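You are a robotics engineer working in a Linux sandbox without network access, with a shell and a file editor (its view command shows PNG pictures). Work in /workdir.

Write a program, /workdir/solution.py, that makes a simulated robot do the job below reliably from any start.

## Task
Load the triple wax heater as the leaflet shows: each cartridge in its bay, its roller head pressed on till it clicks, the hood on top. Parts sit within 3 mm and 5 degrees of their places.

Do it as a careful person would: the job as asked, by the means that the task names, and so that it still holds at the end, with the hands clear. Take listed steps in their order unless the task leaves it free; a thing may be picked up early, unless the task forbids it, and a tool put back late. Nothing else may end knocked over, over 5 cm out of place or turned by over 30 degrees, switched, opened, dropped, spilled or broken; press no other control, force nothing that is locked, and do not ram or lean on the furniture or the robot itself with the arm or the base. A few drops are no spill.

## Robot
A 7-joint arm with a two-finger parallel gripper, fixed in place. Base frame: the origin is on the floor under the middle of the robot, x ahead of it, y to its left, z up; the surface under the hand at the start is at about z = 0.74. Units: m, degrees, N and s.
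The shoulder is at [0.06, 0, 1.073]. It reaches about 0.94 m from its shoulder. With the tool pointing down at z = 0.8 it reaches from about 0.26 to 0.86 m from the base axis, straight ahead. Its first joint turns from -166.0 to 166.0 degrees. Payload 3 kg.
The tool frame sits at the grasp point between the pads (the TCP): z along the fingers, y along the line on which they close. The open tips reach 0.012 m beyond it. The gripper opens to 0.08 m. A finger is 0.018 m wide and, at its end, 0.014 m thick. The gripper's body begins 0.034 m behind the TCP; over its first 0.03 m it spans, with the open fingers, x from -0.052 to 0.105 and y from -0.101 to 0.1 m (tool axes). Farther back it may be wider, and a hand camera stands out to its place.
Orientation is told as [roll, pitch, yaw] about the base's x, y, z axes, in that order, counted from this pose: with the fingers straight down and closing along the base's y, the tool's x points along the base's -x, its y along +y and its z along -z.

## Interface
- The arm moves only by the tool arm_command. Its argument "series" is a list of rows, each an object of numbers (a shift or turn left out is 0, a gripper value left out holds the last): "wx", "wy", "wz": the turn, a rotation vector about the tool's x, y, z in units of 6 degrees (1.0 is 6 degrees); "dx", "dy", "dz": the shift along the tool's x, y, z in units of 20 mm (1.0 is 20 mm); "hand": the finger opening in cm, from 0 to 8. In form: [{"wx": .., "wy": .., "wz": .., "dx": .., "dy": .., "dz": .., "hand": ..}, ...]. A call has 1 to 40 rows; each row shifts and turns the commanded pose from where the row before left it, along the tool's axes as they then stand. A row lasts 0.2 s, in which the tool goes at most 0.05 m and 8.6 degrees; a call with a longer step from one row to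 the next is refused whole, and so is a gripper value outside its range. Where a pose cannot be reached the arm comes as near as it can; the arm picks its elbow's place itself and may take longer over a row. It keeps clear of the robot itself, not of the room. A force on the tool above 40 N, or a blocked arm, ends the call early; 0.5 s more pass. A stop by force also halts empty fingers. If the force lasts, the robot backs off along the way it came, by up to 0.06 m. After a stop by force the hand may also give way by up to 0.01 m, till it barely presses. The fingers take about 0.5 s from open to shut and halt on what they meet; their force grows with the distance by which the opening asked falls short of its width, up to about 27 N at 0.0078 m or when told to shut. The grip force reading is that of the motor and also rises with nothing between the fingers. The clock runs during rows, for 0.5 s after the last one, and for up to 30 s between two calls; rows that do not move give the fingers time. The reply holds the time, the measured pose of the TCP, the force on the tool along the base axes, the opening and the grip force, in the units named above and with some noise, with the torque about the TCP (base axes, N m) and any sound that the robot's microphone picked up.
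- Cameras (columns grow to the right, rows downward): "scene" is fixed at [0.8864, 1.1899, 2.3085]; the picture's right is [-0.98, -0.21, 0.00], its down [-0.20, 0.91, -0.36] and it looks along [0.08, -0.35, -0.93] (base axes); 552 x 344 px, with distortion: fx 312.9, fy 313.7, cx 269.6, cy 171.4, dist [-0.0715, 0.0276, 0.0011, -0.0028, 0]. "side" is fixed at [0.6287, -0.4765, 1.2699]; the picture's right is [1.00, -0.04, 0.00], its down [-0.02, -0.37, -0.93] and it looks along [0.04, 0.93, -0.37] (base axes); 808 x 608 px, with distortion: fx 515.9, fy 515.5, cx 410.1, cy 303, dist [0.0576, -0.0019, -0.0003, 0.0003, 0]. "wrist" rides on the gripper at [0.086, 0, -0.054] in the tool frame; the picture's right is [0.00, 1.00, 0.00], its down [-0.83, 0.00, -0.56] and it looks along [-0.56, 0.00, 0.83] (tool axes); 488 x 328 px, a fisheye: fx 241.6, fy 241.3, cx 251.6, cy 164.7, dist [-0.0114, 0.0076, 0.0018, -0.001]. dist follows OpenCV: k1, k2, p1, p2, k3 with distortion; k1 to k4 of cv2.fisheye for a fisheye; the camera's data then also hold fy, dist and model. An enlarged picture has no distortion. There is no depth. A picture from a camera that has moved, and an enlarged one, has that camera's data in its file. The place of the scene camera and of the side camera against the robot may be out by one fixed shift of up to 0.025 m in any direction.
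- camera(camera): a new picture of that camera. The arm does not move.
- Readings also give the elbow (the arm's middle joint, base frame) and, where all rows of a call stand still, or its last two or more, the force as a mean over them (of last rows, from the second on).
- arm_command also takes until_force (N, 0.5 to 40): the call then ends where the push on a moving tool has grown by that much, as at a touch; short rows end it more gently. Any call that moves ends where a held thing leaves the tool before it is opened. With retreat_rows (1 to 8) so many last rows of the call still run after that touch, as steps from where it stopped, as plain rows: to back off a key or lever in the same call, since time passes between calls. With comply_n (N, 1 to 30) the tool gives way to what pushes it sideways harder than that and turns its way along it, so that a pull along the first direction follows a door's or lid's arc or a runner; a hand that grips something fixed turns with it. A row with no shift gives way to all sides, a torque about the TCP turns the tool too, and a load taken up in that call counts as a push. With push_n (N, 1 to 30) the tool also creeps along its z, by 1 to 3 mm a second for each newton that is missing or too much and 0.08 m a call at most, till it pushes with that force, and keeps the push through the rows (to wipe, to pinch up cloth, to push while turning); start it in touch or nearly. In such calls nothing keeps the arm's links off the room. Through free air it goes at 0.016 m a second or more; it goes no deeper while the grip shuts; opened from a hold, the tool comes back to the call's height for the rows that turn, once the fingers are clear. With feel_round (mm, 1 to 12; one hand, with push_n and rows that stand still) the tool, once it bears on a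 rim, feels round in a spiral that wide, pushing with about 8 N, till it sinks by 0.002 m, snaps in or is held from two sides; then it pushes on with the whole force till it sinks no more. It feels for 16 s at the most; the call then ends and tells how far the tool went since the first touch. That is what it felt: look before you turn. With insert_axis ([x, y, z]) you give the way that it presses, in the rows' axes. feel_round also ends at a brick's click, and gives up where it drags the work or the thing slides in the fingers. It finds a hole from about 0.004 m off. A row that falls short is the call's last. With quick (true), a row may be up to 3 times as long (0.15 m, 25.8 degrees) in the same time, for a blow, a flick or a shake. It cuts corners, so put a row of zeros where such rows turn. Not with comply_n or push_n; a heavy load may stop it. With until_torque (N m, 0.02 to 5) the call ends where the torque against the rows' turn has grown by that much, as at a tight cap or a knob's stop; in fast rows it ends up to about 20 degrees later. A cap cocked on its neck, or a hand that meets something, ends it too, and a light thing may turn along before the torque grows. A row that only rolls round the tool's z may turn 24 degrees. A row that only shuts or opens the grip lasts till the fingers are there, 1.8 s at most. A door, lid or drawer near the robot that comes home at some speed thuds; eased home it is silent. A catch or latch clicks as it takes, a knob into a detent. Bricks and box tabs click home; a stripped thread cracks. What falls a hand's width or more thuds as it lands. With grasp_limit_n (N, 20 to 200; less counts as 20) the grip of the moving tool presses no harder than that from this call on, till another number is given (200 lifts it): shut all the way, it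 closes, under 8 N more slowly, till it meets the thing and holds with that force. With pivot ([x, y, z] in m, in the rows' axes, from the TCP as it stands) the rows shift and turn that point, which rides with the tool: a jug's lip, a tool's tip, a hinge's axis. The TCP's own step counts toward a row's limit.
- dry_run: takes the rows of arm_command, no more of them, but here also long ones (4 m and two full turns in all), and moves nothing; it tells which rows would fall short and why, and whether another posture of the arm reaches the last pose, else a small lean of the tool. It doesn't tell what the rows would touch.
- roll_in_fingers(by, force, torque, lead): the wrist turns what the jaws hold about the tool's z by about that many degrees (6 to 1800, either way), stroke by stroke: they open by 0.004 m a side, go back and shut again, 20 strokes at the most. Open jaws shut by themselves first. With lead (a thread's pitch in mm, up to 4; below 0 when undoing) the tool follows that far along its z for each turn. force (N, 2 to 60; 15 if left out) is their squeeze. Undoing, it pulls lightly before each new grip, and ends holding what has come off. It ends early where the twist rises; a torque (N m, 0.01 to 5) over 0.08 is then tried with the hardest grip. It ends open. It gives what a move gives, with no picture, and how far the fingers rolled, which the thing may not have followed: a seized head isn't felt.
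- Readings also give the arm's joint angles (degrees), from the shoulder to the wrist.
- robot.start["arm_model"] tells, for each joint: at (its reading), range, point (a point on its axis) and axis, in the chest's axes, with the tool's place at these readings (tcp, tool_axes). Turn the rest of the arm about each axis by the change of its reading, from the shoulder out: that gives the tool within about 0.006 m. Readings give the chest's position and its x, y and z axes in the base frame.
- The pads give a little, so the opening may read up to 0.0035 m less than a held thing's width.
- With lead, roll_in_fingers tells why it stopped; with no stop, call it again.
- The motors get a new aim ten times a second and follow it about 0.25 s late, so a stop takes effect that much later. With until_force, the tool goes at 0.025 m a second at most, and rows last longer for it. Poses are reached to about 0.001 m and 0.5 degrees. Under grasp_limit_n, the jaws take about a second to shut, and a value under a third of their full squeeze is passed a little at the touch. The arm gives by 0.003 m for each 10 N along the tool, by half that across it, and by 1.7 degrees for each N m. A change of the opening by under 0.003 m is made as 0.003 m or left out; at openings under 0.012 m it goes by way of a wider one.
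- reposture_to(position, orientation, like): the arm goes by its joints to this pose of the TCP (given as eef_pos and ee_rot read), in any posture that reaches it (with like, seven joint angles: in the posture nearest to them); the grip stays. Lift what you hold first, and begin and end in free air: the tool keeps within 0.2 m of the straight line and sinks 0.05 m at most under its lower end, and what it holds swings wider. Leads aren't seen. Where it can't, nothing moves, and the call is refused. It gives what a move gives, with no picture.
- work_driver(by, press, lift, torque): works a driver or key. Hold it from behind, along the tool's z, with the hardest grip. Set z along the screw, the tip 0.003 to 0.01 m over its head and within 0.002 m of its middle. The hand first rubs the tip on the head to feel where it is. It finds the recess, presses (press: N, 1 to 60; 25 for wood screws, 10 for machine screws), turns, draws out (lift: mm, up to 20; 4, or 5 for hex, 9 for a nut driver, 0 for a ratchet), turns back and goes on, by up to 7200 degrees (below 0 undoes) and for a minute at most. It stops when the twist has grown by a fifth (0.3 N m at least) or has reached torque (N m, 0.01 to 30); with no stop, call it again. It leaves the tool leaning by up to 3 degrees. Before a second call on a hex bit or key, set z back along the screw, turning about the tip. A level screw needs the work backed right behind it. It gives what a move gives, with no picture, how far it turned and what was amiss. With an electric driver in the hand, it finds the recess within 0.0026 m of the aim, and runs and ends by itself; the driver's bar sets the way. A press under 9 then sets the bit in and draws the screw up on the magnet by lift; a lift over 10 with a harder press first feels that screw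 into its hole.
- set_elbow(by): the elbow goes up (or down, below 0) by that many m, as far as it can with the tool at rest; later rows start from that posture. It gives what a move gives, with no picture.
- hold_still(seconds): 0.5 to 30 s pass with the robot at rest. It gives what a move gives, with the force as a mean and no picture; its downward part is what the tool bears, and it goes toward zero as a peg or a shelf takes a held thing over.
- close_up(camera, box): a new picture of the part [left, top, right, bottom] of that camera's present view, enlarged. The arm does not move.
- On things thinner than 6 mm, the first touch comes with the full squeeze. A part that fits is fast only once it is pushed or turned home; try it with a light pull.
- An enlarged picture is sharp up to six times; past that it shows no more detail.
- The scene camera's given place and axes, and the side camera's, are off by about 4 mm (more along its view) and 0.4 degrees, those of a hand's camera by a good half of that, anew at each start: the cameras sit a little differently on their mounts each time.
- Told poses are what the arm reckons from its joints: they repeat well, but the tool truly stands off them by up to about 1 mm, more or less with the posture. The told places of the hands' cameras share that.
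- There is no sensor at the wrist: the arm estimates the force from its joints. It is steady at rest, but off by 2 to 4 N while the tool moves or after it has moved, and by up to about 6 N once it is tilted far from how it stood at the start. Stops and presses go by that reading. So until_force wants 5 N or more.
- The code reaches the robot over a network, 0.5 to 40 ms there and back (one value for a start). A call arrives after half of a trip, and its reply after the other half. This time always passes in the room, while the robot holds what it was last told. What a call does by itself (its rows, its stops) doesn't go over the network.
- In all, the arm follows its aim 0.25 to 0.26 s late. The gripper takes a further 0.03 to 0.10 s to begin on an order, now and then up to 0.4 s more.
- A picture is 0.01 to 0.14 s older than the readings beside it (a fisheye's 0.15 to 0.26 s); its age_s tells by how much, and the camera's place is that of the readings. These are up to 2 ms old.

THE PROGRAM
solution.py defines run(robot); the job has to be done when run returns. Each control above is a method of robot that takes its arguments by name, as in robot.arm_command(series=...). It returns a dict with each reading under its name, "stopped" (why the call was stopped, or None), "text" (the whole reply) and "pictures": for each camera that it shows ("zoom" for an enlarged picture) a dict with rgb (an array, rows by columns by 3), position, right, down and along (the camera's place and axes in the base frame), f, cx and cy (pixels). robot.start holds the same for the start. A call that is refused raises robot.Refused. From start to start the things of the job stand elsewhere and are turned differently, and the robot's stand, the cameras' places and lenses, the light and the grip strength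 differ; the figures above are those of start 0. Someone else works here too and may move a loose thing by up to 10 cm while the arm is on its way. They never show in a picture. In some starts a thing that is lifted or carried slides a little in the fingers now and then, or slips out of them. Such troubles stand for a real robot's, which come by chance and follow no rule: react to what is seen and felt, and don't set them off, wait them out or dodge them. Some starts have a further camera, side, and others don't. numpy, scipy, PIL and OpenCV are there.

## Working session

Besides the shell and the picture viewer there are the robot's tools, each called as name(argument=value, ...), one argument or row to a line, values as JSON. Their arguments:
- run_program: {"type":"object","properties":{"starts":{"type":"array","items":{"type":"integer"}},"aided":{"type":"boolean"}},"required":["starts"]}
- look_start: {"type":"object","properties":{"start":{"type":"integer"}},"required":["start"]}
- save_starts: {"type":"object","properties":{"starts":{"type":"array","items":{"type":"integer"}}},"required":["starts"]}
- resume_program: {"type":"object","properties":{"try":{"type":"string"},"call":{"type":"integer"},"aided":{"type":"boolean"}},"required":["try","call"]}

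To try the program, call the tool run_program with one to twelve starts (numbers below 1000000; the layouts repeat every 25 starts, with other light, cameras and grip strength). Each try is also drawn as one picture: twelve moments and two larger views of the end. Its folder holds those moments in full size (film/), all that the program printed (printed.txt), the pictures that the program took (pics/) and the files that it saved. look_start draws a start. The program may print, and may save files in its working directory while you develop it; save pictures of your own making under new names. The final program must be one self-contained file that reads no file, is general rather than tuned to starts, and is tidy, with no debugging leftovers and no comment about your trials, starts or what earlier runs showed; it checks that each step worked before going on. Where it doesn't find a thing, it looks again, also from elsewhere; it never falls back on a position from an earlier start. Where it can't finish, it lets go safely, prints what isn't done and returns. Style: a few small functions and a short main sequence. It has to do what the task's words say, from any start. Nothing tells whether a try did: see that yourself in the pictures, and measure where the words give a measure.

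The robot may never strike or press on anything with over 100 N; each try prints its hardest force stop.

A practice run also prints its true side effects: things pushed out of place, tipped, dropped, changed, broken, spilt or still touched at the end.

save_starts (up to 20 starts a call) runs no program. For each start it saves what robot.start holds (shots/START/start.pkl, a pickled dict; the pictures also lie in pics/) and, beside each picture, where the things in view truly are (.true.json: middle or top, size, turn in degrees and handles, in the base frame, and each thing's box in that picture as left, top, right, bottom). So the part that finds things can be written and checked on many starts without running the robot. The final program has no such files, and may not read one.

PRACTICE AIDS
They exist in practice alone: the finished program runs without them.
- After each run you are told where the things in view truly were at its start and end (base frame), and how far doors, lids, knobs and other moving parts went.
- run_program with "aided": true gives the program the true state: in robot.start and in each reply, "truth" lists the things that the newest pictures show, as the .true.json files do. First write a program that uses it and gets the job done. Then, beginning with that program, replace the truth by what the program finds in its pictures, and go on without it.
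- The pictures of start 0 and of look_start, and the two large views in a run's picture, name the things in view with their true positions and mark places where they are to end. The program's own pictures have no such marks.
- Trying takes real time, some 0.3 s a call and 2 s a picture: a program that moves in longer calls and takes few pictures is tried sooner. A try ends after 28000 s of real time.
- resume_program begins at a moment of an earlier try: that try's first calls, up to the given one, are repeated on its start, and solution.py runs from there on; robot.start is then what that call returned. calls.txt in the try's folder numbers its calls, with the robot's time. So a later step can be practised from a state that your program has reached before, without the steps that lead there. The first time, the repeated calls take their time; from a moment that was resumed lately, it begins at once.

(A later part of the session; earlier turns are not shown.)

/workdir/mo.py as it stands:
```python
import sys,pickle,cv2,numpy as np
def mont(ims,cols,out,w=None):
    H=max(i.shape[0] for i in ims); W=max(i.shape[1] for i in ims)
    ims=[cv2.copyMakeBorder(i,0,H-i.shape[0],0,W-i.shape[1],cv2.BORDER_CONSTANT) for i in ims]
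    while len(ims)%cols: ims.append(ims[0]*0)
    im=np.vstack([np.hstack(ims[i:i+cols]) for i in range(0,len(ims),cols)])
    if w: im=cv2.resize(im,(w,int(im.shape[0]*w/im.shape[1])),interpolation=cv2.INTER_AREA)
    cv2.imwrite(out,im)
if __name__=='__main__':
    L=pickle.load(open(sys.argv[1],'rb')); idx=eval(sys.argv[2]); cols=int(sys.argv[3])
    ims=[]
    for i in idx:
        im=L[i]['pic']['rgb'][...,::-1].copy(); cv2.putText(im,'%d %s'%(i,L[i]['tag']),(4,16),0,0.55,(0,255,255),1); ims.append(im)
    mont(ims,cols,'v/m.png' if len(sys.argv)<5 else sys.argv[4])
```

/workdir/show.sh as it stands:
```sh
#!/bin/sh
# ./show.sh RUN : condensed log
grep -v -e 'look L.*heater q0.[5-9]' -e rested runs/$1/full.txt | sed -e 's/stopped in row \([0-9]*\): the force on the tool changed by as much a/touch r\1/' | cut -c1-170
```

```bash
cd /workdir && ./show.sh 016_start21 | grep -v '^         ' | head -230
```

```text
[  53] survey #42 mount [-2.  -0.6 -2.8 -0.1  0.2  0.1]
[  81]    look L27 #47 aloe cartridge q0.83 0.93 d0.9mm 0.4deg err(0.1 0.7 0.7 y-0.1 t-0.0)
[  86] TAKE #48 aloe cartridge t90 c9.9 w56/76 l18>72 t0 [0.   0.66] q [ 74.  40.  12. 109.   8.  16. -39.]
[  93]    holds 56 44.9
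[ 100]    look L29 #56 aloe cartridge q0.64 0.91 d1.4mm 0.1deg err(-0.4 0.7 2.0 y0.2 t0.3)
[ 105]   #58 [] touch r4 [2.1, -1.1, 1.5]
[ 107]    let go #58 off [1.1 0.7 1.7] [ 0.1 -0.2  0. ] [2.1, -1.1, 1.5]
[ 120]    look L31 #65 aloe cartridge q0.81 0.93 d1.8mm 0.2deg err(-0.7 0.7 -0.0 y-0.2 t0.0)
[ 128] TAKE #66 aloe cartridge t0 c0.8 w25/45 l0>0 SEAT q [ 86.  34.  10. 101.  -7.  46. -20.]
[ 136]    holds 25 44.6
[ 141]    look L33 #74 aloe cartridge q0.80 0.91 d0.5mm 0.9deg err(0.2 1.2 0.7 y0.0 t0.7)
[ 146]    look L35 #77 aloe cartridge q0.80 0.93 d0.6mm 0.3deg err(-0.8 0.5 0.1 y-0.0 t-0.6)
[ 149]   #79 [] touch r6 [-1.3, -1.6, -6.2]
[ 153]    let go #79 off [ 0.1  0.2 15. ] [ 0.   0.2 -0.1] [-1.3, -1.6, -6.2]
[ 157]    seat L37 aloe cartridge False q0.73 0.82 dz 14.1 click False
[ 162]   #87 [] touch r8 [-3.0, -2.9, 6.4]
[ 169]    PRESS -> 1.3
[ 169] SEATED aloe cartridge
[ 176]    look L39 #92 honey cartridge q0.83 0.96 d0.8mm 0.5deg err(0.2 0.5 -0.4 y-0.3 t-0.3)
[ 182] TAKE #93 honey cartridge t87 c-0.3 w0/0 l0>0 t87 [0.05 0.66] q [  49.   40.   23.  105.  -22.   40. -176.]
Looking again: the honey cartridge has been slid aside.
[ 223] elbow [50.1, 23.0, -39.0, 85.9, 11.1, 75.9, -96.7] -> [36.6, 20.1, -21.9, 86.0, 4.0, 75.3, -92.4] None
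[ 240] survey #118 mount [-2.  -0.6 -2.8 -0.1  0.2  0.1]
[ 254]    look L47 #123 honey cartridge q0.85 0.97 d1.5mm 0.6deg err(-0.3 0.9 0.8 y0.1 t-0.3)
[ 258] TAKE #124 honey cartridge t90 c9.7 w56/76 l24>66 t0 [0.   0.66] q [ 46.  47.  38. 105.  -5.  37. -92.]
[ 266]    holds 56 45.1
[ 266] elbow [44.5, 44.5, 39.6, 105.9, -5.1, 39.1, -90.8] -> [78.5, 35.9, 2.8, 104.4, 32.3, 44.1, -113.9] None
[ 275]    look L49 #133 honey cartridge q0.72 0.93 d0.5mm 0.1deg err(-0.2 0.2 1.6 y-0.3 t0.3)
[ 280]    let go #135 off [-0.1 -0.2  0.9] [-0.   0.1  0. ] [1.5, -1.5, 3.1]
[ 294]    look L51 #142 honey cartridge q0.80 0.91 d0.4mm 0.1deg err(-0.3 1.2 0.0 y0.1 t0.0)
[ 299] TAKE #143 honey cartridge t0 c0.9 w25/45 l3>3 SEAT q [ 92.  34.   4.  98.  -4.  51. -22.]
[ 306]    holds 25 44.7
[ 312]    look L53 #151 honey cartridge q0.71 0.92 d0.9mm 1.2deg err(-0.4 0.4 -0.5 y0.1 t0.9)
[ 317]    look L55 #154 honey cartridge q0.68 0.91 d0.5mm 0.2deg err(0.7 0.4 -0.2 y0.1 t-0.7)
[ 320]   #156 [] touch r7 [0.6, 2.0, 0.7]
[ 325]    let go #156 off [ 1.6  0.9 -0.2] [0.1 0.  0. ] [0.6, 2.0, 0.7]
[ 328]    seat L57 honey cartridge True q0.70 0.89 dz 0.9 click False
[ 328] SEATED honey cartridge
[ 342]    look L59 #165 rose cartridge q0.91 0.95 d0.9mm 0.9deg err(0.1 0.8 0.9 y-0.2 t-0.3)
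[ 348] TAKE #166 rose cartridge t90 c8.6 w56/76 l33>57 t0 [0.12 0.58] q [ 91.  34.  -2. 113. -44.  48. -46.]
[ 356]    holds 56 44.7
[ 363]    look L61 #174 rose cartridge q0.77 0.96 d0.3mm 0.3deg err(-0.6 0.4 0.6 y-0.5 t-0.6)
[ 368]    let go #176 off [0.2 0.1 0.2] [-0.2  0.1 -0.1] [-3.5, 1.6, 4.2]
[ 383]    look L63 #183 rose cartridge q0.78 0.94 d0.4mm 0.0deg err(-0.7 0.9 0.0 y-0.0 t0.0)
[ 388] TAKE #184 rose cartridge t0 c1.1 w25/45 l3>3 SEAT q [ 83.  23.   1. 118.  -2.  43. -15.]
[ 396]    holds 25 44.5
[ 402]    look L65 #192 rose cartridge q0.81 0.91 d0.4mm 1.0deg err(0.2 0.5 0.2 y0.3 t1.3)
[ 407]    look L67 #195 rose cartridge q0.84 0.86 d0.6mm 0.3deg err(0.6 0.4 -0.2 y-0.1 t-0.5)
[ 413]   #197 [] touch r8 [-3.4, -3.4, 3.4]
[ 418]    let go #197 off [-0.7 -0.4  0.3] [-0.1 -0.4  0.2] [-3.4, -3.4, 3.4]
[ 421]    seat L69 rose cartridge True q0.79 0.83 dz 0.7 click False
[ 421] SEATED rose cartridge
[ 436]    look L71 #206 wide head q0.81 0.91 d1.6mm 1.6deg err(-0.8 0.9 -0.8 y0.9 t0.8)
[ 440] TAKE #207 wide head t108 c15.9 w54/63 l36>54 t21 [0.52 0.14] q [  11.   36.    2.  106.   37.   59. -162.]
[ 448]    holds 54 44.2
[ 455]    look L73 #215 wide head q0.74 0.90 d1.9mm 1.2deg err(0.4 -0.1 0.6 y-0.1 t0.0)
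[ 458]   #217 [] touch r4 [1.4, 2.1, -0.2]
[ 460]    let go #217 off [0.1 0.2 1.2] [ 0.2 -0.2 -0.2] [1.4, 2.1, -0.2]
[ 472]    look L75 #224 wide head q0.76 0.81 d5.5mm 0.1deg err(0.3 0.3 0.4 y-0.1 t0.1)
[ 477] TAKE #225 wide head t0 c1.7 w24/44 l6>6 SEAT q [ 47.  23. -26. 136.  20.  31. -16.]
[ 485]    holds 23 44.4
[ 490]    look L77 #233 wide head q0.25 0.79 d1.0mm 0.3deg err(-0.2 0.3 0.1 y0.3 t0.4)
Looking again: the wide head is not as expected.
[ 499]   #237 [] touch r6 [-0.6, -0.3, 1.4]
[ 504]    let go #237 off [-182.8  121.5 -113.5] [-0.1 -0.2 11.1] [-0.6, -0.3, 1.4]
[ 527] elbow [49.1, 22.6, -37.8, 85.9, 10.4, 75.9, -96.3] -> [33.0, 19.5, -17.6, 86.1, 2.2, 75.2, -91.4] None
[ 543] survey #259 mount [-2.  -0.6 -2.8 -0.1  0.2  0.1]
[ 553]    look L85 #264 wide head q0.65 0.81 d0.8mm 0.8deg err(-0.1 0.6 0.5 y0.4 t0.0)
[ 559] TAKE #265 wide head t0 c1.5 w24/44 l0>0 SEAT q [ 72.  31.  12. 120. -12.  30.  72.]
[ 566]    holds 23 44.9
[ 574]    look L87 #273 wide head q0.49 0.81 d0.9mm 0.2deg err(0.5 1.1 0.5 y-0.2 t0.3)
[ 582]    look L89 #276 wide head q0.33 0.80 d0.4mm 0.2deg err(0.9 0.8 0.3 y0.2 t0.6)
[ 589]   #278 ['heard: snap'] touch r3 [-2.8, -2.3, 3.9]
[ 591]    let go #278 off [-1.3 -0.7  0.4] [-0.1  0.1 -0.1] [-2.8, -2.3, 3.9]
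[ 595]    seat L91 wide head True q0.53 0.79 dz -0.4 click True
[ 595] SEATED wide head
[ 602] elbow [22.4, 13.9, 40.2, 124.9, -12.2, 45.0, -118.9] -> [22.4, 13.9, 40.2, 124.9, -12.2, 45.0, -118.9] None
[ 607]    look L93 #288 hood q0.80 0.86 d1.6mm 0.7deg err(-0.0 0.2 -1.0 y0.2 t0.0)
[ 617] TAKE #289 hood t0 c7.2 w20/40 l3>3 t0 [0.52 0.14] q [  12.   40.   26.   92.  -18.   55. -135.]
[ 625]    holds 19 45.2
[ 629]    look L95 #297 hood q0.79 0.92 d0.6mm 1.1deg err(-0.2 1.0 -0.7 y-0.4 t0.6)
[ 634]    let go #299 off [0.  0.6 0.5] [-0.   0.1  0.1] [-1.4, 0.7, 0.6]
[ 644]    look L97 #306 narrow head q0.84 0.92 d1.8mm 3.1deg err(0.5 0.8 0.1 y0.3 t-0.4)
[ 648] TAKE #307 narrow head t90 c11.4 w54/74 l30>54 t6 [0.12 0.58] q [   2.   36.   30.  116.   18.   42. -118.]
[ 656]    holds 53 44.9
[ 664]    look L99 #315 narrow head q0.83 0.85 d2.4mm 0.6deg err(0.1 -0.1 2.2 y0.3 t-0.7)
[ 670]   #317 [] touch r4 [0.8, -0.5, 0.7]
[ 672]    let go #317 off [-0.2  1.3  3. ] [ 0.1  0.1 -0.1] [0.8, -0.5, 0.7]
[ 685]    look L101 #324 narrow head q0.79 0.77 d0.5mm 0.1deg err(0.6 0.8 0.5 y-0.1 t0.0)
[ 690] TAKE #325 narrow head t0 c1.5 w24/44 l3>3 SEAT q [ 51.  37.  33. 116. -30.  39.  24.]
[ 698]    holds 23 44.7
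[ 704]    look L103 #333 narrow head q0.69 0.86 d1.3mm 0.1deg err(-0.6 0.6 0.8 y-0.4 t0.3)
[ 716]    look L105 #336 narrow head q0.68 0.85 d1.4mm 0.3deg err(-2.1 0.6 1.0 y-0.4 t0.1)
[ 728]   #338 ['heard: snap'] touch r3 [-4.4, -2.1, 3.4]
[ 730]    let go #338 off [-1.5  0.1  0.8] [-0.   0.2  0.2] [-4.4, -2.1, 3.4]
[ 733]    seat L107 narrow head True q0.76 0.80 dz 0.7 click True
[ 733] SEATED narrow head
[ 742]    look L109 #346 medium head q0.78 0.80 d2.1mm 1.4deg err(1.0 0.8 0.5 y0.5 t0.0)
[ 752] TAKE #347 medium head t0 c1.5 w24/44 l0>0 SEAT q [ 28.  31.   4. 116.  -5.  33.  82.]
[ 760]    holds 23 44.9
[ 772]    look L111 #356 medium head q0.69 0.88 d1.3mm 0.2deg err(0.9 0.8 0.6 y0.3 t0.6)
[ 777]    look L113 #359 medium head q0.68 0.90 d0.5mm 0.1deg err(1.2 0.6 0.1 y0.2 t0.1)
[ 783]   #361 ['heard: snap'] touch r3 [0.0, 0.1, 3.0]
[ 785]    let go #361 off [-0.4 -0.4  0.4] [-0.1 -0.   0.2] [0.0, 0.1, 3.0]
[ 788]    seat L115 medium head True q0.70 0.79 dz 1.5 click True
[ 788] SEATED medium head
[ 797] elbow [7.9, 35.5, 51.5, 103.4, -32.4, 57.6, -116.5] -> [35.2, 25.3, 19.1, 104.8, -9.9, 51.9, -130.1] None
[ 803]    look L117 #371 hood q0.72 0.90 d1.7mm 0.0deg err(0.5 0.7 -1.0 y-0.0 t0.0)
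[ 809] TAKE #372 hood t0 c1.4 w20/40 l0>0 SEAT q [   6.    7.   10.  142.   -2.   31. -167.]
[ 817]    holds 19 45.1
[ 825]    look L119 #380 hood q0.80 0.86 d0.8mm 0.2deg err(-0.4 1.1 0.0 y-0.0 t0.4)
[ 835]    look L121 #383 hood q0.73 0.80 d1.2mm 2.2deg err(-0.9 2.3 -0.4 y-0.2 t2.0)
[ 835]    look L121 #383 heater q0.49 0.75 d0.1mm 0.0deg err(0.3 1.1 0.8 y0.0 t0.1)
[ 844]    look L123 #386 hood q0.73 0.83 d0.6mm 1.2deg err(-0.9 1.2 -0.7 y-0.6 t-1.5)
[ 853]    look L125 #389 hood q0.73 0.81 d0.4mm 0.6deg err(-0.6 1.3 0.1 y-0.1 t-0.4)
[ 863]   #391 [] touch r2 [-1.0, 0.9, 1.3]
[ 867]    look L127 #395 hood q0.73 0.83 d0.8mm 0.3deg err(-0.4 1.1 -0.1 y-0.1 t-0.6)
[ 878]   #397 [] touch r2 [-0.2, 1.2, 0.4]
[ 881]    look L129 #401 hood q0.74 0.81 d0.3mm 0.9deg err(-0.3 1.5 -0.4 y-0.1 t-0.3)
[ 890]   #403 [] touch r2 [0.8, 1.6, 0.0]
[ 894]    look L131 #407 hood q0.74 0.83 d0.5mm 0.3deg err(-0.9 1.4 -0.0 y-0.5 t-1.6)
[ 904]   #409 [] touch r2 [-0.6, 0.8, 0.8]
Looking again: the hood does not go into its seat.
[ 914]   #414 [] touch r6 [-0.7, 1.4, -0.3]
[ 918]    let go #414 off [-289.   128.2  -78.4] [ 0.   0.1 -8.7] [-0.7, 1.4, -0.3]
[ 955] survey #435 mount [-2.  -0.6 -2.8 -0.1  0.2  0.1]
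[ 966]    look L139 #440 hood q0.65 0.88 d1.1mm 0.5deg err(-0.4 1.0 -1.0 y-0.3 t0.0)
[ 972] TAKE #441 hood t0 c1.2 w20/40 l0>0 SEAT q [ 63.  22.  25. 121. -15.  39.  83.]
[ 980]    holds 19 45.0
[ 991]    look L141 #450 hood q0.65 0.84 d1.2mm 1.0deg err(-0.1 0.5 -0.6 y-0.0 t-0.0)
[1000]    look L143 #453 hood q0.56 0.86 d4.1mm 1.0deg err(-2.8 -1.1 -1.8 y0.3 t1.0)
[1000]    look L143 #453 heater q0.48 0.78 d0.5mm 0.1deg err(-0.2 1.0 0.5 y-0.3 t0.1)
[1009]    look L145 #456 hood q0.53 0.85 d0.5mm 0.2deg err(-2.0 -1.3 -1.6 y-0.2 t-0.8)
[1009]    look L145 #456 heater q0.40 0.76 d0.4mm 0.1deg err(0.1 0.9 0.5 y-0.4 t0.0)
[1019]   #458 [] touch r2 [0.0, 0.9, 1.5]
[1022]    look L147 #462 hood q0.53 0.84 d1.0mm 0.4deg err(-2.2 -0.4 -2.1 y-0.7 t-0.6)
[1022]    look L147 #462 heater q0.39 0.76 d0.2mm 0.0deg err(-0.0 0.8 0.5 y-0.3 t0.0)
[1032]   #464 [] touch r2 [-0.9, 0.4, 1.2]
[1035]    look L149 #468 hood q0.53 0.84 d0.2mm 0.4deg err(-2.0 -0.9 -1.7 y0.2 t-1.0)
[1035]    look L149 #468 heater q0.40 0.77 d0.1mm 0.0deg err(0.0 0.8 0.5 y-0.4 t0.0)
[1043]   #470 [] touch r2 [-0.9, -0.8, 1.8]
[1047]    look L151 #474 hood q0.53 0.85 d0.4mm 0.3deg err(-1.4 -0.9 -1.7 y-0.3 t-0.7)
[1047]    look L151 #474 heater q0.42 0.77 d0.2mm 0.2deg err(0.2 0.7 0.6 y-0.2 t0.1)
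[1055]   #476 [] touch r2 [-1.8, 0.2, 1.9]
Looking again: the hood does not go into its seat.
[1065]   #481 [] touch r6 [0.1, -0.4, 1.3]
[1069]    let go #481 off [ 288.7 -126.8  -79.7] [ 0.2 -0.2 -8.9] [0.1, -0.4, 1.3]
[1073] elbow [47.4, 23.1, 41.6, 120.9, -24.4, 42.2, -90.6] -> [56.6, 20.5, 31.9, 121.3, -18.0, 40.7, -94.9] None
[1111] survey #503 mount [-2.  -0.6 -2.8 -0.1  0.2  0.1]
[1122]    look L159 #508 hood q0.65 0.89 d1.4mm 0.4deg err(-0.1 0.8 -1.0 y0.3 t0.0)
[1128] TAKE #509 hood t0 c1.2 w20/40 l0>0 SEAT q [ 81.  21.   7. 120.  -4.  39.  76.]
[1135]    holds 19 45.2
[1146]    look L161 #518 hood q0.62 0.88 d3.2mm 1.2deg err(-1.9 -1.3 -1.4 y-0.2 t1.1)
[1146]    look L161 #518 heater q0.47 0.70 d0.6mm 0.2deg err(0.1 1.0 0.5 y-0.1 t0.0)
[1156]    look L163 #521 hood q0.51 0.88 d0.3mm 0.1deg err(-2.4 -1.6 -1.8 y-0.1 t-0.8)
[1156]    look L163 #521 heater q0.45 0.78 d0.2mm 0.1deg err(0.2 1.0 0.6 y-0.2 t0.1)
[1162]   #523 [] touch r2 [0.9, 0.7, -0.1]
[1166]    look L165 #527 hood q0.54 0.86 d0.3mm 0.5deg err(-2.5 -0.5 -1.4 y-0.2 t-0.4)
[1166]    look L165 #527 heater q0.44 0.77 d0.2mm 0.0deg err(0.1 1.2 0.6 y-0.2 t0.1)
[1175]   #529 [] touch r2 [-1.0, 0.2, 1.2]
[1178]    look L167 #533 hood q0.55 0.85 d2.5mm 0.4deg err(-0.4 1.0 -0.9 y0.0 t-0.4)
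[1178]    look L167 #533 heater q0.43 0.79 d0.2mm 0.1deg err(0.1 1.2 0.5 y-0.2 t0.1)
[1188]    look L169 #536 hood q0.55 0.84 d0.7mm 0.1deg err(0.8 1.1 0.6 y0.5 t-0.8)
[1188]    look L169 #536 heater q0.48 0.76 d0.3mm 0.1deg err(0.1 0.9 0.6 y-0.3 t0.1)
[1196]   #538 [] touch r2 [-0.4, 0.6, 1.2]
[1200]    look L171 #542 hood q0.54 0.88 d1.2mm 2.6deg err(0.3 1.5 -0.4 y-0.3 t2.5)
[1200]    look L171 #542 heater q0.48 0.77 d0.2mm 0.0deg err(-0.1 0.9 0.6 y-0.3 t0.1)
[1210]    look L173 #545 hood q0.51 0.89 d0.9mm 1.7deg err(0.2 1.1 -1.0 y-0.3 t-0.2)
[1217]    look L175 #548 hood q0.56 0.86 d1.9mm 3.9deg err(-0.5 0.1 -0.5 y-0.3 t-0.3)
[1227]   #550 [] touch r3 [-1.2, 0.2, 1.7]
[1228]    let go #550 off [-0.7  0.4 -0.5] [ 0.1  0.2 -0. ] [-1.2, 0.2, 1.7]
[1232]    seat L177 hood True q0.50 0.85 dz -1.6 click False
[1232] SEATED hood
The heater is loaded.
```

```bash
cd /workdir && cat lg.py dev.py rp.py t4.py t7.py; sed -n 385,412p runs/016_start21/calls.txt; ls runs/016_start21 runs/016_start21/film | head -40
```

```text
import os; os.environ['OMP_NUM_THREADS']=os.environ['OPENBLAS_NUM_THREADS']='1'
from dev import *
_C={}
def log(run):
    if run not in _C: _C[run]=pickle.load(open((glob.glob('/workdir/runs/%s/log.pkl'%run)+glob.glob('/workdir/runs/%s*/log.pkl'%run))[0],'rb'))
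    return _C[run]
def pic(l): return dict(l['pic'],rgb=cv2.imdecode(l['pic']['rgb'],1))
def scene_at(l):
    sc=Scene(); sc.mount=l['mount']; sc.balance=l['balance']
    for t in list(sc.things):
        if t.name in l['poses']: t.pose=l['poses'][t.name]
        else: sc.mount_on_heater(t)
    return sc
def thing(sc,k): return next(t for t in sc.things if k in t.name)
def views(run,idx,sc=None):
    L=log(run); sc=sc or scene_at(L[idx[-1]]); return sc,[mkview(dict(L[i],pic=pic(L[i])),sc) for i in idx]
def true_of(run,i,name):
    for l in log(run)[i::-1]:
        g=truth_of({t['name']:t for t in l['truth'] or []},name)
        if g: return g
def err(t,pose,g):
    c=pose@np.r_[0,0,g['size'][2]/2,1]; yaw=np.degrees(np.arctan2(pose[1,0],pose[0,0]))
    return np.round(np.r_[(c[:3]-g['centre'])*1e3,(yaw-g['yaw']+90)%180-90,tilt(pose)-g['tilt']],1)
def crop(im,v,t,pose,pad=1.25,size=400):
    P=v.project(apply(pose,t.shape.corners))[0]; c=(P.max(0)+P.min(0))/2; h=np.ptp(P,axis=0).max()/2*pad
    M=np.array([[size/2/h,0,size/2-c[0]*size/2/h],[0,size/2/h,size/2-c[1]*size/2/h]]); out=cv2.warpAffine(im,M,(size,size),flags=cv2.INTER_CUBIC); raw=out.copy()
    Q,N,ok=v.edges(t,pose,0.002)
    for u,o in zip(v.project(Q)[0]@M[:,:2].T+M[:,2],ok): cv2.circle(out,tuple(int(round(a*16)) for a in u),24,(0,200,255) if o else (0,0,255),-1,cv2.LINE_AA,4)
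    return out
import glob,time,pickle,sys
for f in sorted(glob.glob('/workdir/src/[a-d]_*.py')): exec(compile(open(f).read(),f,'exec'))
from mo import mont
from surv import load
PAL=np.array([(140,170,140),(70,120,170),(255,255,255),(0,200,255),(170,130,255),(0,200,0),(255,100,0),(200,0,140),(120,110,160),(30,30,30),(0,0,0)],np.uint8)
def tcp_of(r): return frame(Rotation.from_euler('xyz',r['ee_rot'],degrees=True).as_matrix(),r['eef_pos'])@HAND_DOWN
def mkview(l,scene):
    v=View(l['pic'],Thing('hand',hand_shape(round(l['r']['grip_width']*1000)),tcp_of(l['r'])),scene); v.tag=l['tag']; return v
def rgb_of(v): return np.clip(cv2.cvtColor(v.lab/np.float32([1,1.5,1.5]),cv2.COLOR_Lab2BGR)*255,0,255).astype(np.uint8)
def draw(v,things,im=None):
    im=rgb_of(v) if im is None else im
    for t in things:
        if t.pose is None: continue
        P,N,ok=v.edges(t,t.pose,0.002)
        if len(P):
            for u,o in zip(v.project(P)[0],ok): cv2.circle(im,tuple(int(round(a*16)) for a in u),12 if v.wide else 22,(0,255,255) if o else (0,0,255),-1,cv2.LINE_AA,4)
    return im
def truths(s):
    T={}
    for l in load(s):
        for t in l['truth'] or []: T[t['name']]=t
    return T
def truth_of(T,name):
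    k=name.split()[0]; k={'roller':'roller head board','cartridge':'cartridge board','heater':'triple'}.get(k,k)
    return next((t for n,t in T.items() if k in n),None)
from lg import *
import re, dev
from multiprocessing import Pool
def looks(run):
    """(index, part name, kind) of all logged close looks"""
    L=log(run); out=[]; seen=set()
    for line in open('/workdir/runs/%s/full.txt'%run):
        m=re.search(r'look L(\d+) #\d+ (.*?) q-?\d',line)
        if not m or m[2]=='heater' or int(m[1]) in seen: continue
        i,name=int(m[1]),m[2]; seen.add(i); l=L[i-1]
        if l['tag']!='close_up': continue
        pose=l['poses'][name]; hp=l['poses']['heater']
        kind='held' if l['held'] else 'seat' if norm((inverse(hp)@pose)[1:2,3])<0.01 and abs((inverse(hp)@pose)[0,3])<0.1 and pose[2,3]>0.745 else 'loose'
        out.append((run,i,name,kind))
    return out
class A: pass
MOUNTS=pickle.load(open('/workdir/fits/mounts.pkl','rb')) if not os.environ.get('OLD') else {}
def setup(run,i,name):
    L=log(run); sc,V=views(run,[i-2,i-1]); p=next(t for t in sc.things if t.name==name); a=A(); a.pose=tcp_of(L[i-1]['r']); a.opening=round(L[i-1]['r']['grip_width']*1000)
    sc.mount=MOUNTS.get(run,sc.mount); dev.look=lambda *k:V; dev.RANDOM=np.random.default_rng(i)
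    return L,sc,V,p,a,true_of(run,i-1,name)
def replay(job):
    run,i,name,kind=job; L,sc,V,p,a,g=setup(run,i,name); t0=time.process_time(); note=''
    try:
        if kind=='loose': look_at_loose(a,sc,p)
        elif kind=='held': look_at_held(a,sc,Move(p,L[i-1]['held'][1],width=a.opening))
    except Surprise as s: note=str(s)
    q=match(p,p.pose,V)
    return job,err(p,p.pose,g),q,time.process_time()-t0,note,g['tilt']
def runs(pat): return sorted(os.path.basename(os.path.dirname(f)) for p in pat.split(',') for f in glob.glob('/workdir/runs/%s*/full.txt'%p))
def main(pat,kind,sel='',f=replay):
    jobs=[j for r in runs(pat) for j in looks(r+'/..'*0) if j[3]==kind and sel in j[2]]
    with Pool(2) as P: return P.map(f,jobs,chunksize=4)
if __name__=='__main__':
    R=main(*sys.argv[1:4]); E=np.array([r[1] for r in R]); thr=float(os.environ.get('THR',0))
    for job,e,q,t,note,tl in R:
        if note or norm(e[:3])>thr or abs(e[4])>thr or (abs(e[3])>thr and abs(tl-90)>2): print(job[0],'L%d'%job[1],job[2],'t%.0f'%tl,e,'q%.2f %.2f'%q,'%.1fs'%t,note)
    print(len(R),'median |d|',np.median(norm(E[:,:3])).round(2),'90%',np.percentile(norm(E[:,:3]),90).round(2),'max',norm(E[:,:3]).max().round(2),'tilt90',np.percentile(abs(E[:,4]),90).round(2),'max',abs(E[:,4]).max(),'cpu %.1f'%np.mean([r[3] for r in R]))
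from lg import *
# show: raw, and fitted overlay for given looks
def tile(run,i,name):
    L=log(run); sc,V=views(run,[i-2,i-1]); p=thing(sc,name); prior=p.pose
    nxt=L[i]['poses'].get(p.name) if i<len(L) else prior
    fit=fitted(p,prior,V)
    v=V[1]; im=cv2.cvtColor(pic(L[i-1])['rgb'],cv2.COLOR_RGB2BGR)
    P=v.project(apply(prior,p.shape.corners))[0]; c=(P.max(0)+P.min(0))/2; h=np.ptp(P,axis=0).max()/2*1.4; size=400
    M=np.array([[size/2/h,0,size/2-c[0]*size/2/h],[0,size/2/h,size/2-c[1]*size/2/h]]); raw=cv2.warpAffine(im,M,(size,size),flags=cv2.INTER_CUBIC)
    o=raw.copy(); Q,N,ok=v.edges(p,fit[0],0.002)
    for u,k in zip(v.project(Q)[0]@M[:,:2].T+M[:,2],ok): cv2.circle(o,tuple(int(round(a*16)) for a in u),24,(0,200,255) if k else (0,0,255),-1,cv2.LINE_AA,4)
    print(run,i,name,np.round(fit[1],2),err(p,fit[0],true_of(run,i-1,p.name)))
    return np.vstack([raw,o])
if __name__=='__main__':
    cv2.imwrite('v/a.png',np.hstack([tile(*a) for a in eval(sys.argv[1])]))
from rp import *
for r in runs(sys.argv[1]):
  for run,i,name,kind in looks(r):
    if kind!='held': continue
    L=log(run); l=L[i-1]; hand=tcp_of(l['r']); g=true_of(run,i-1,name); pose=hand@inverse(l['held'][1])
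    c=(pose@np.r_[0,0,g['size'][2]/2,1])[:3]; d=(np.array(g['centre'])-c)@hand[:3,:3]*1e3
    if norm(d)>float(sys.argv[2]) or abs(g['tilt']-tilt(pose))>float(sys.argv[2]): print(run,i,name,'w',l['r']['grip_width'],'true-prior in hand',d.round(1),'tilt true %.1f prior %.1f'%(g['tilt'],tilt(pose)),'lean %.0f'%tilt(hand@HAND_DOWN))
385 844.6 s camera
386 845.2 s close_up
387 853.1 s arm_command
388 853.3 s camera
389 853.9 s close_up
390 863.4 s arm_command
391 864.9 s arm_command
392 866.0 s arm_command
393 867.1 s arm_command
394 867.3 s camera
395 867.8 s close_up
396 877.7 s arm_command
397 879.1 s arm_command
398 880.2 s arm_command
399 881.4 s arm_command
400 881.5 s camera
401 882.1 s close_up
402 889.9 s arm_command
403 891.4 s arm_command
404 892.5 s arm_command
405 893.6 s arm_command
406 893.8 s camera
407 894.3 s close_up
408 903.8 s arm_command
409 905.2 s arm_command
410 906.3 s arm_command
411 908.5 s arm_command
412 909.2 s dry_run
runs/016_start21:
calls.txt
film
film.png
full.txt
log.pkl
pics
printed.txt
solution.py

runs/016_start21/film:
00_0s.png
01_74s.png
02_107s.png
03_155s.png
04_229s.png
05_294s.png
06_413s.png
07_512s.png
08_716s.png
09_989s.png
10_1101s.png
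11_1237s.png
```

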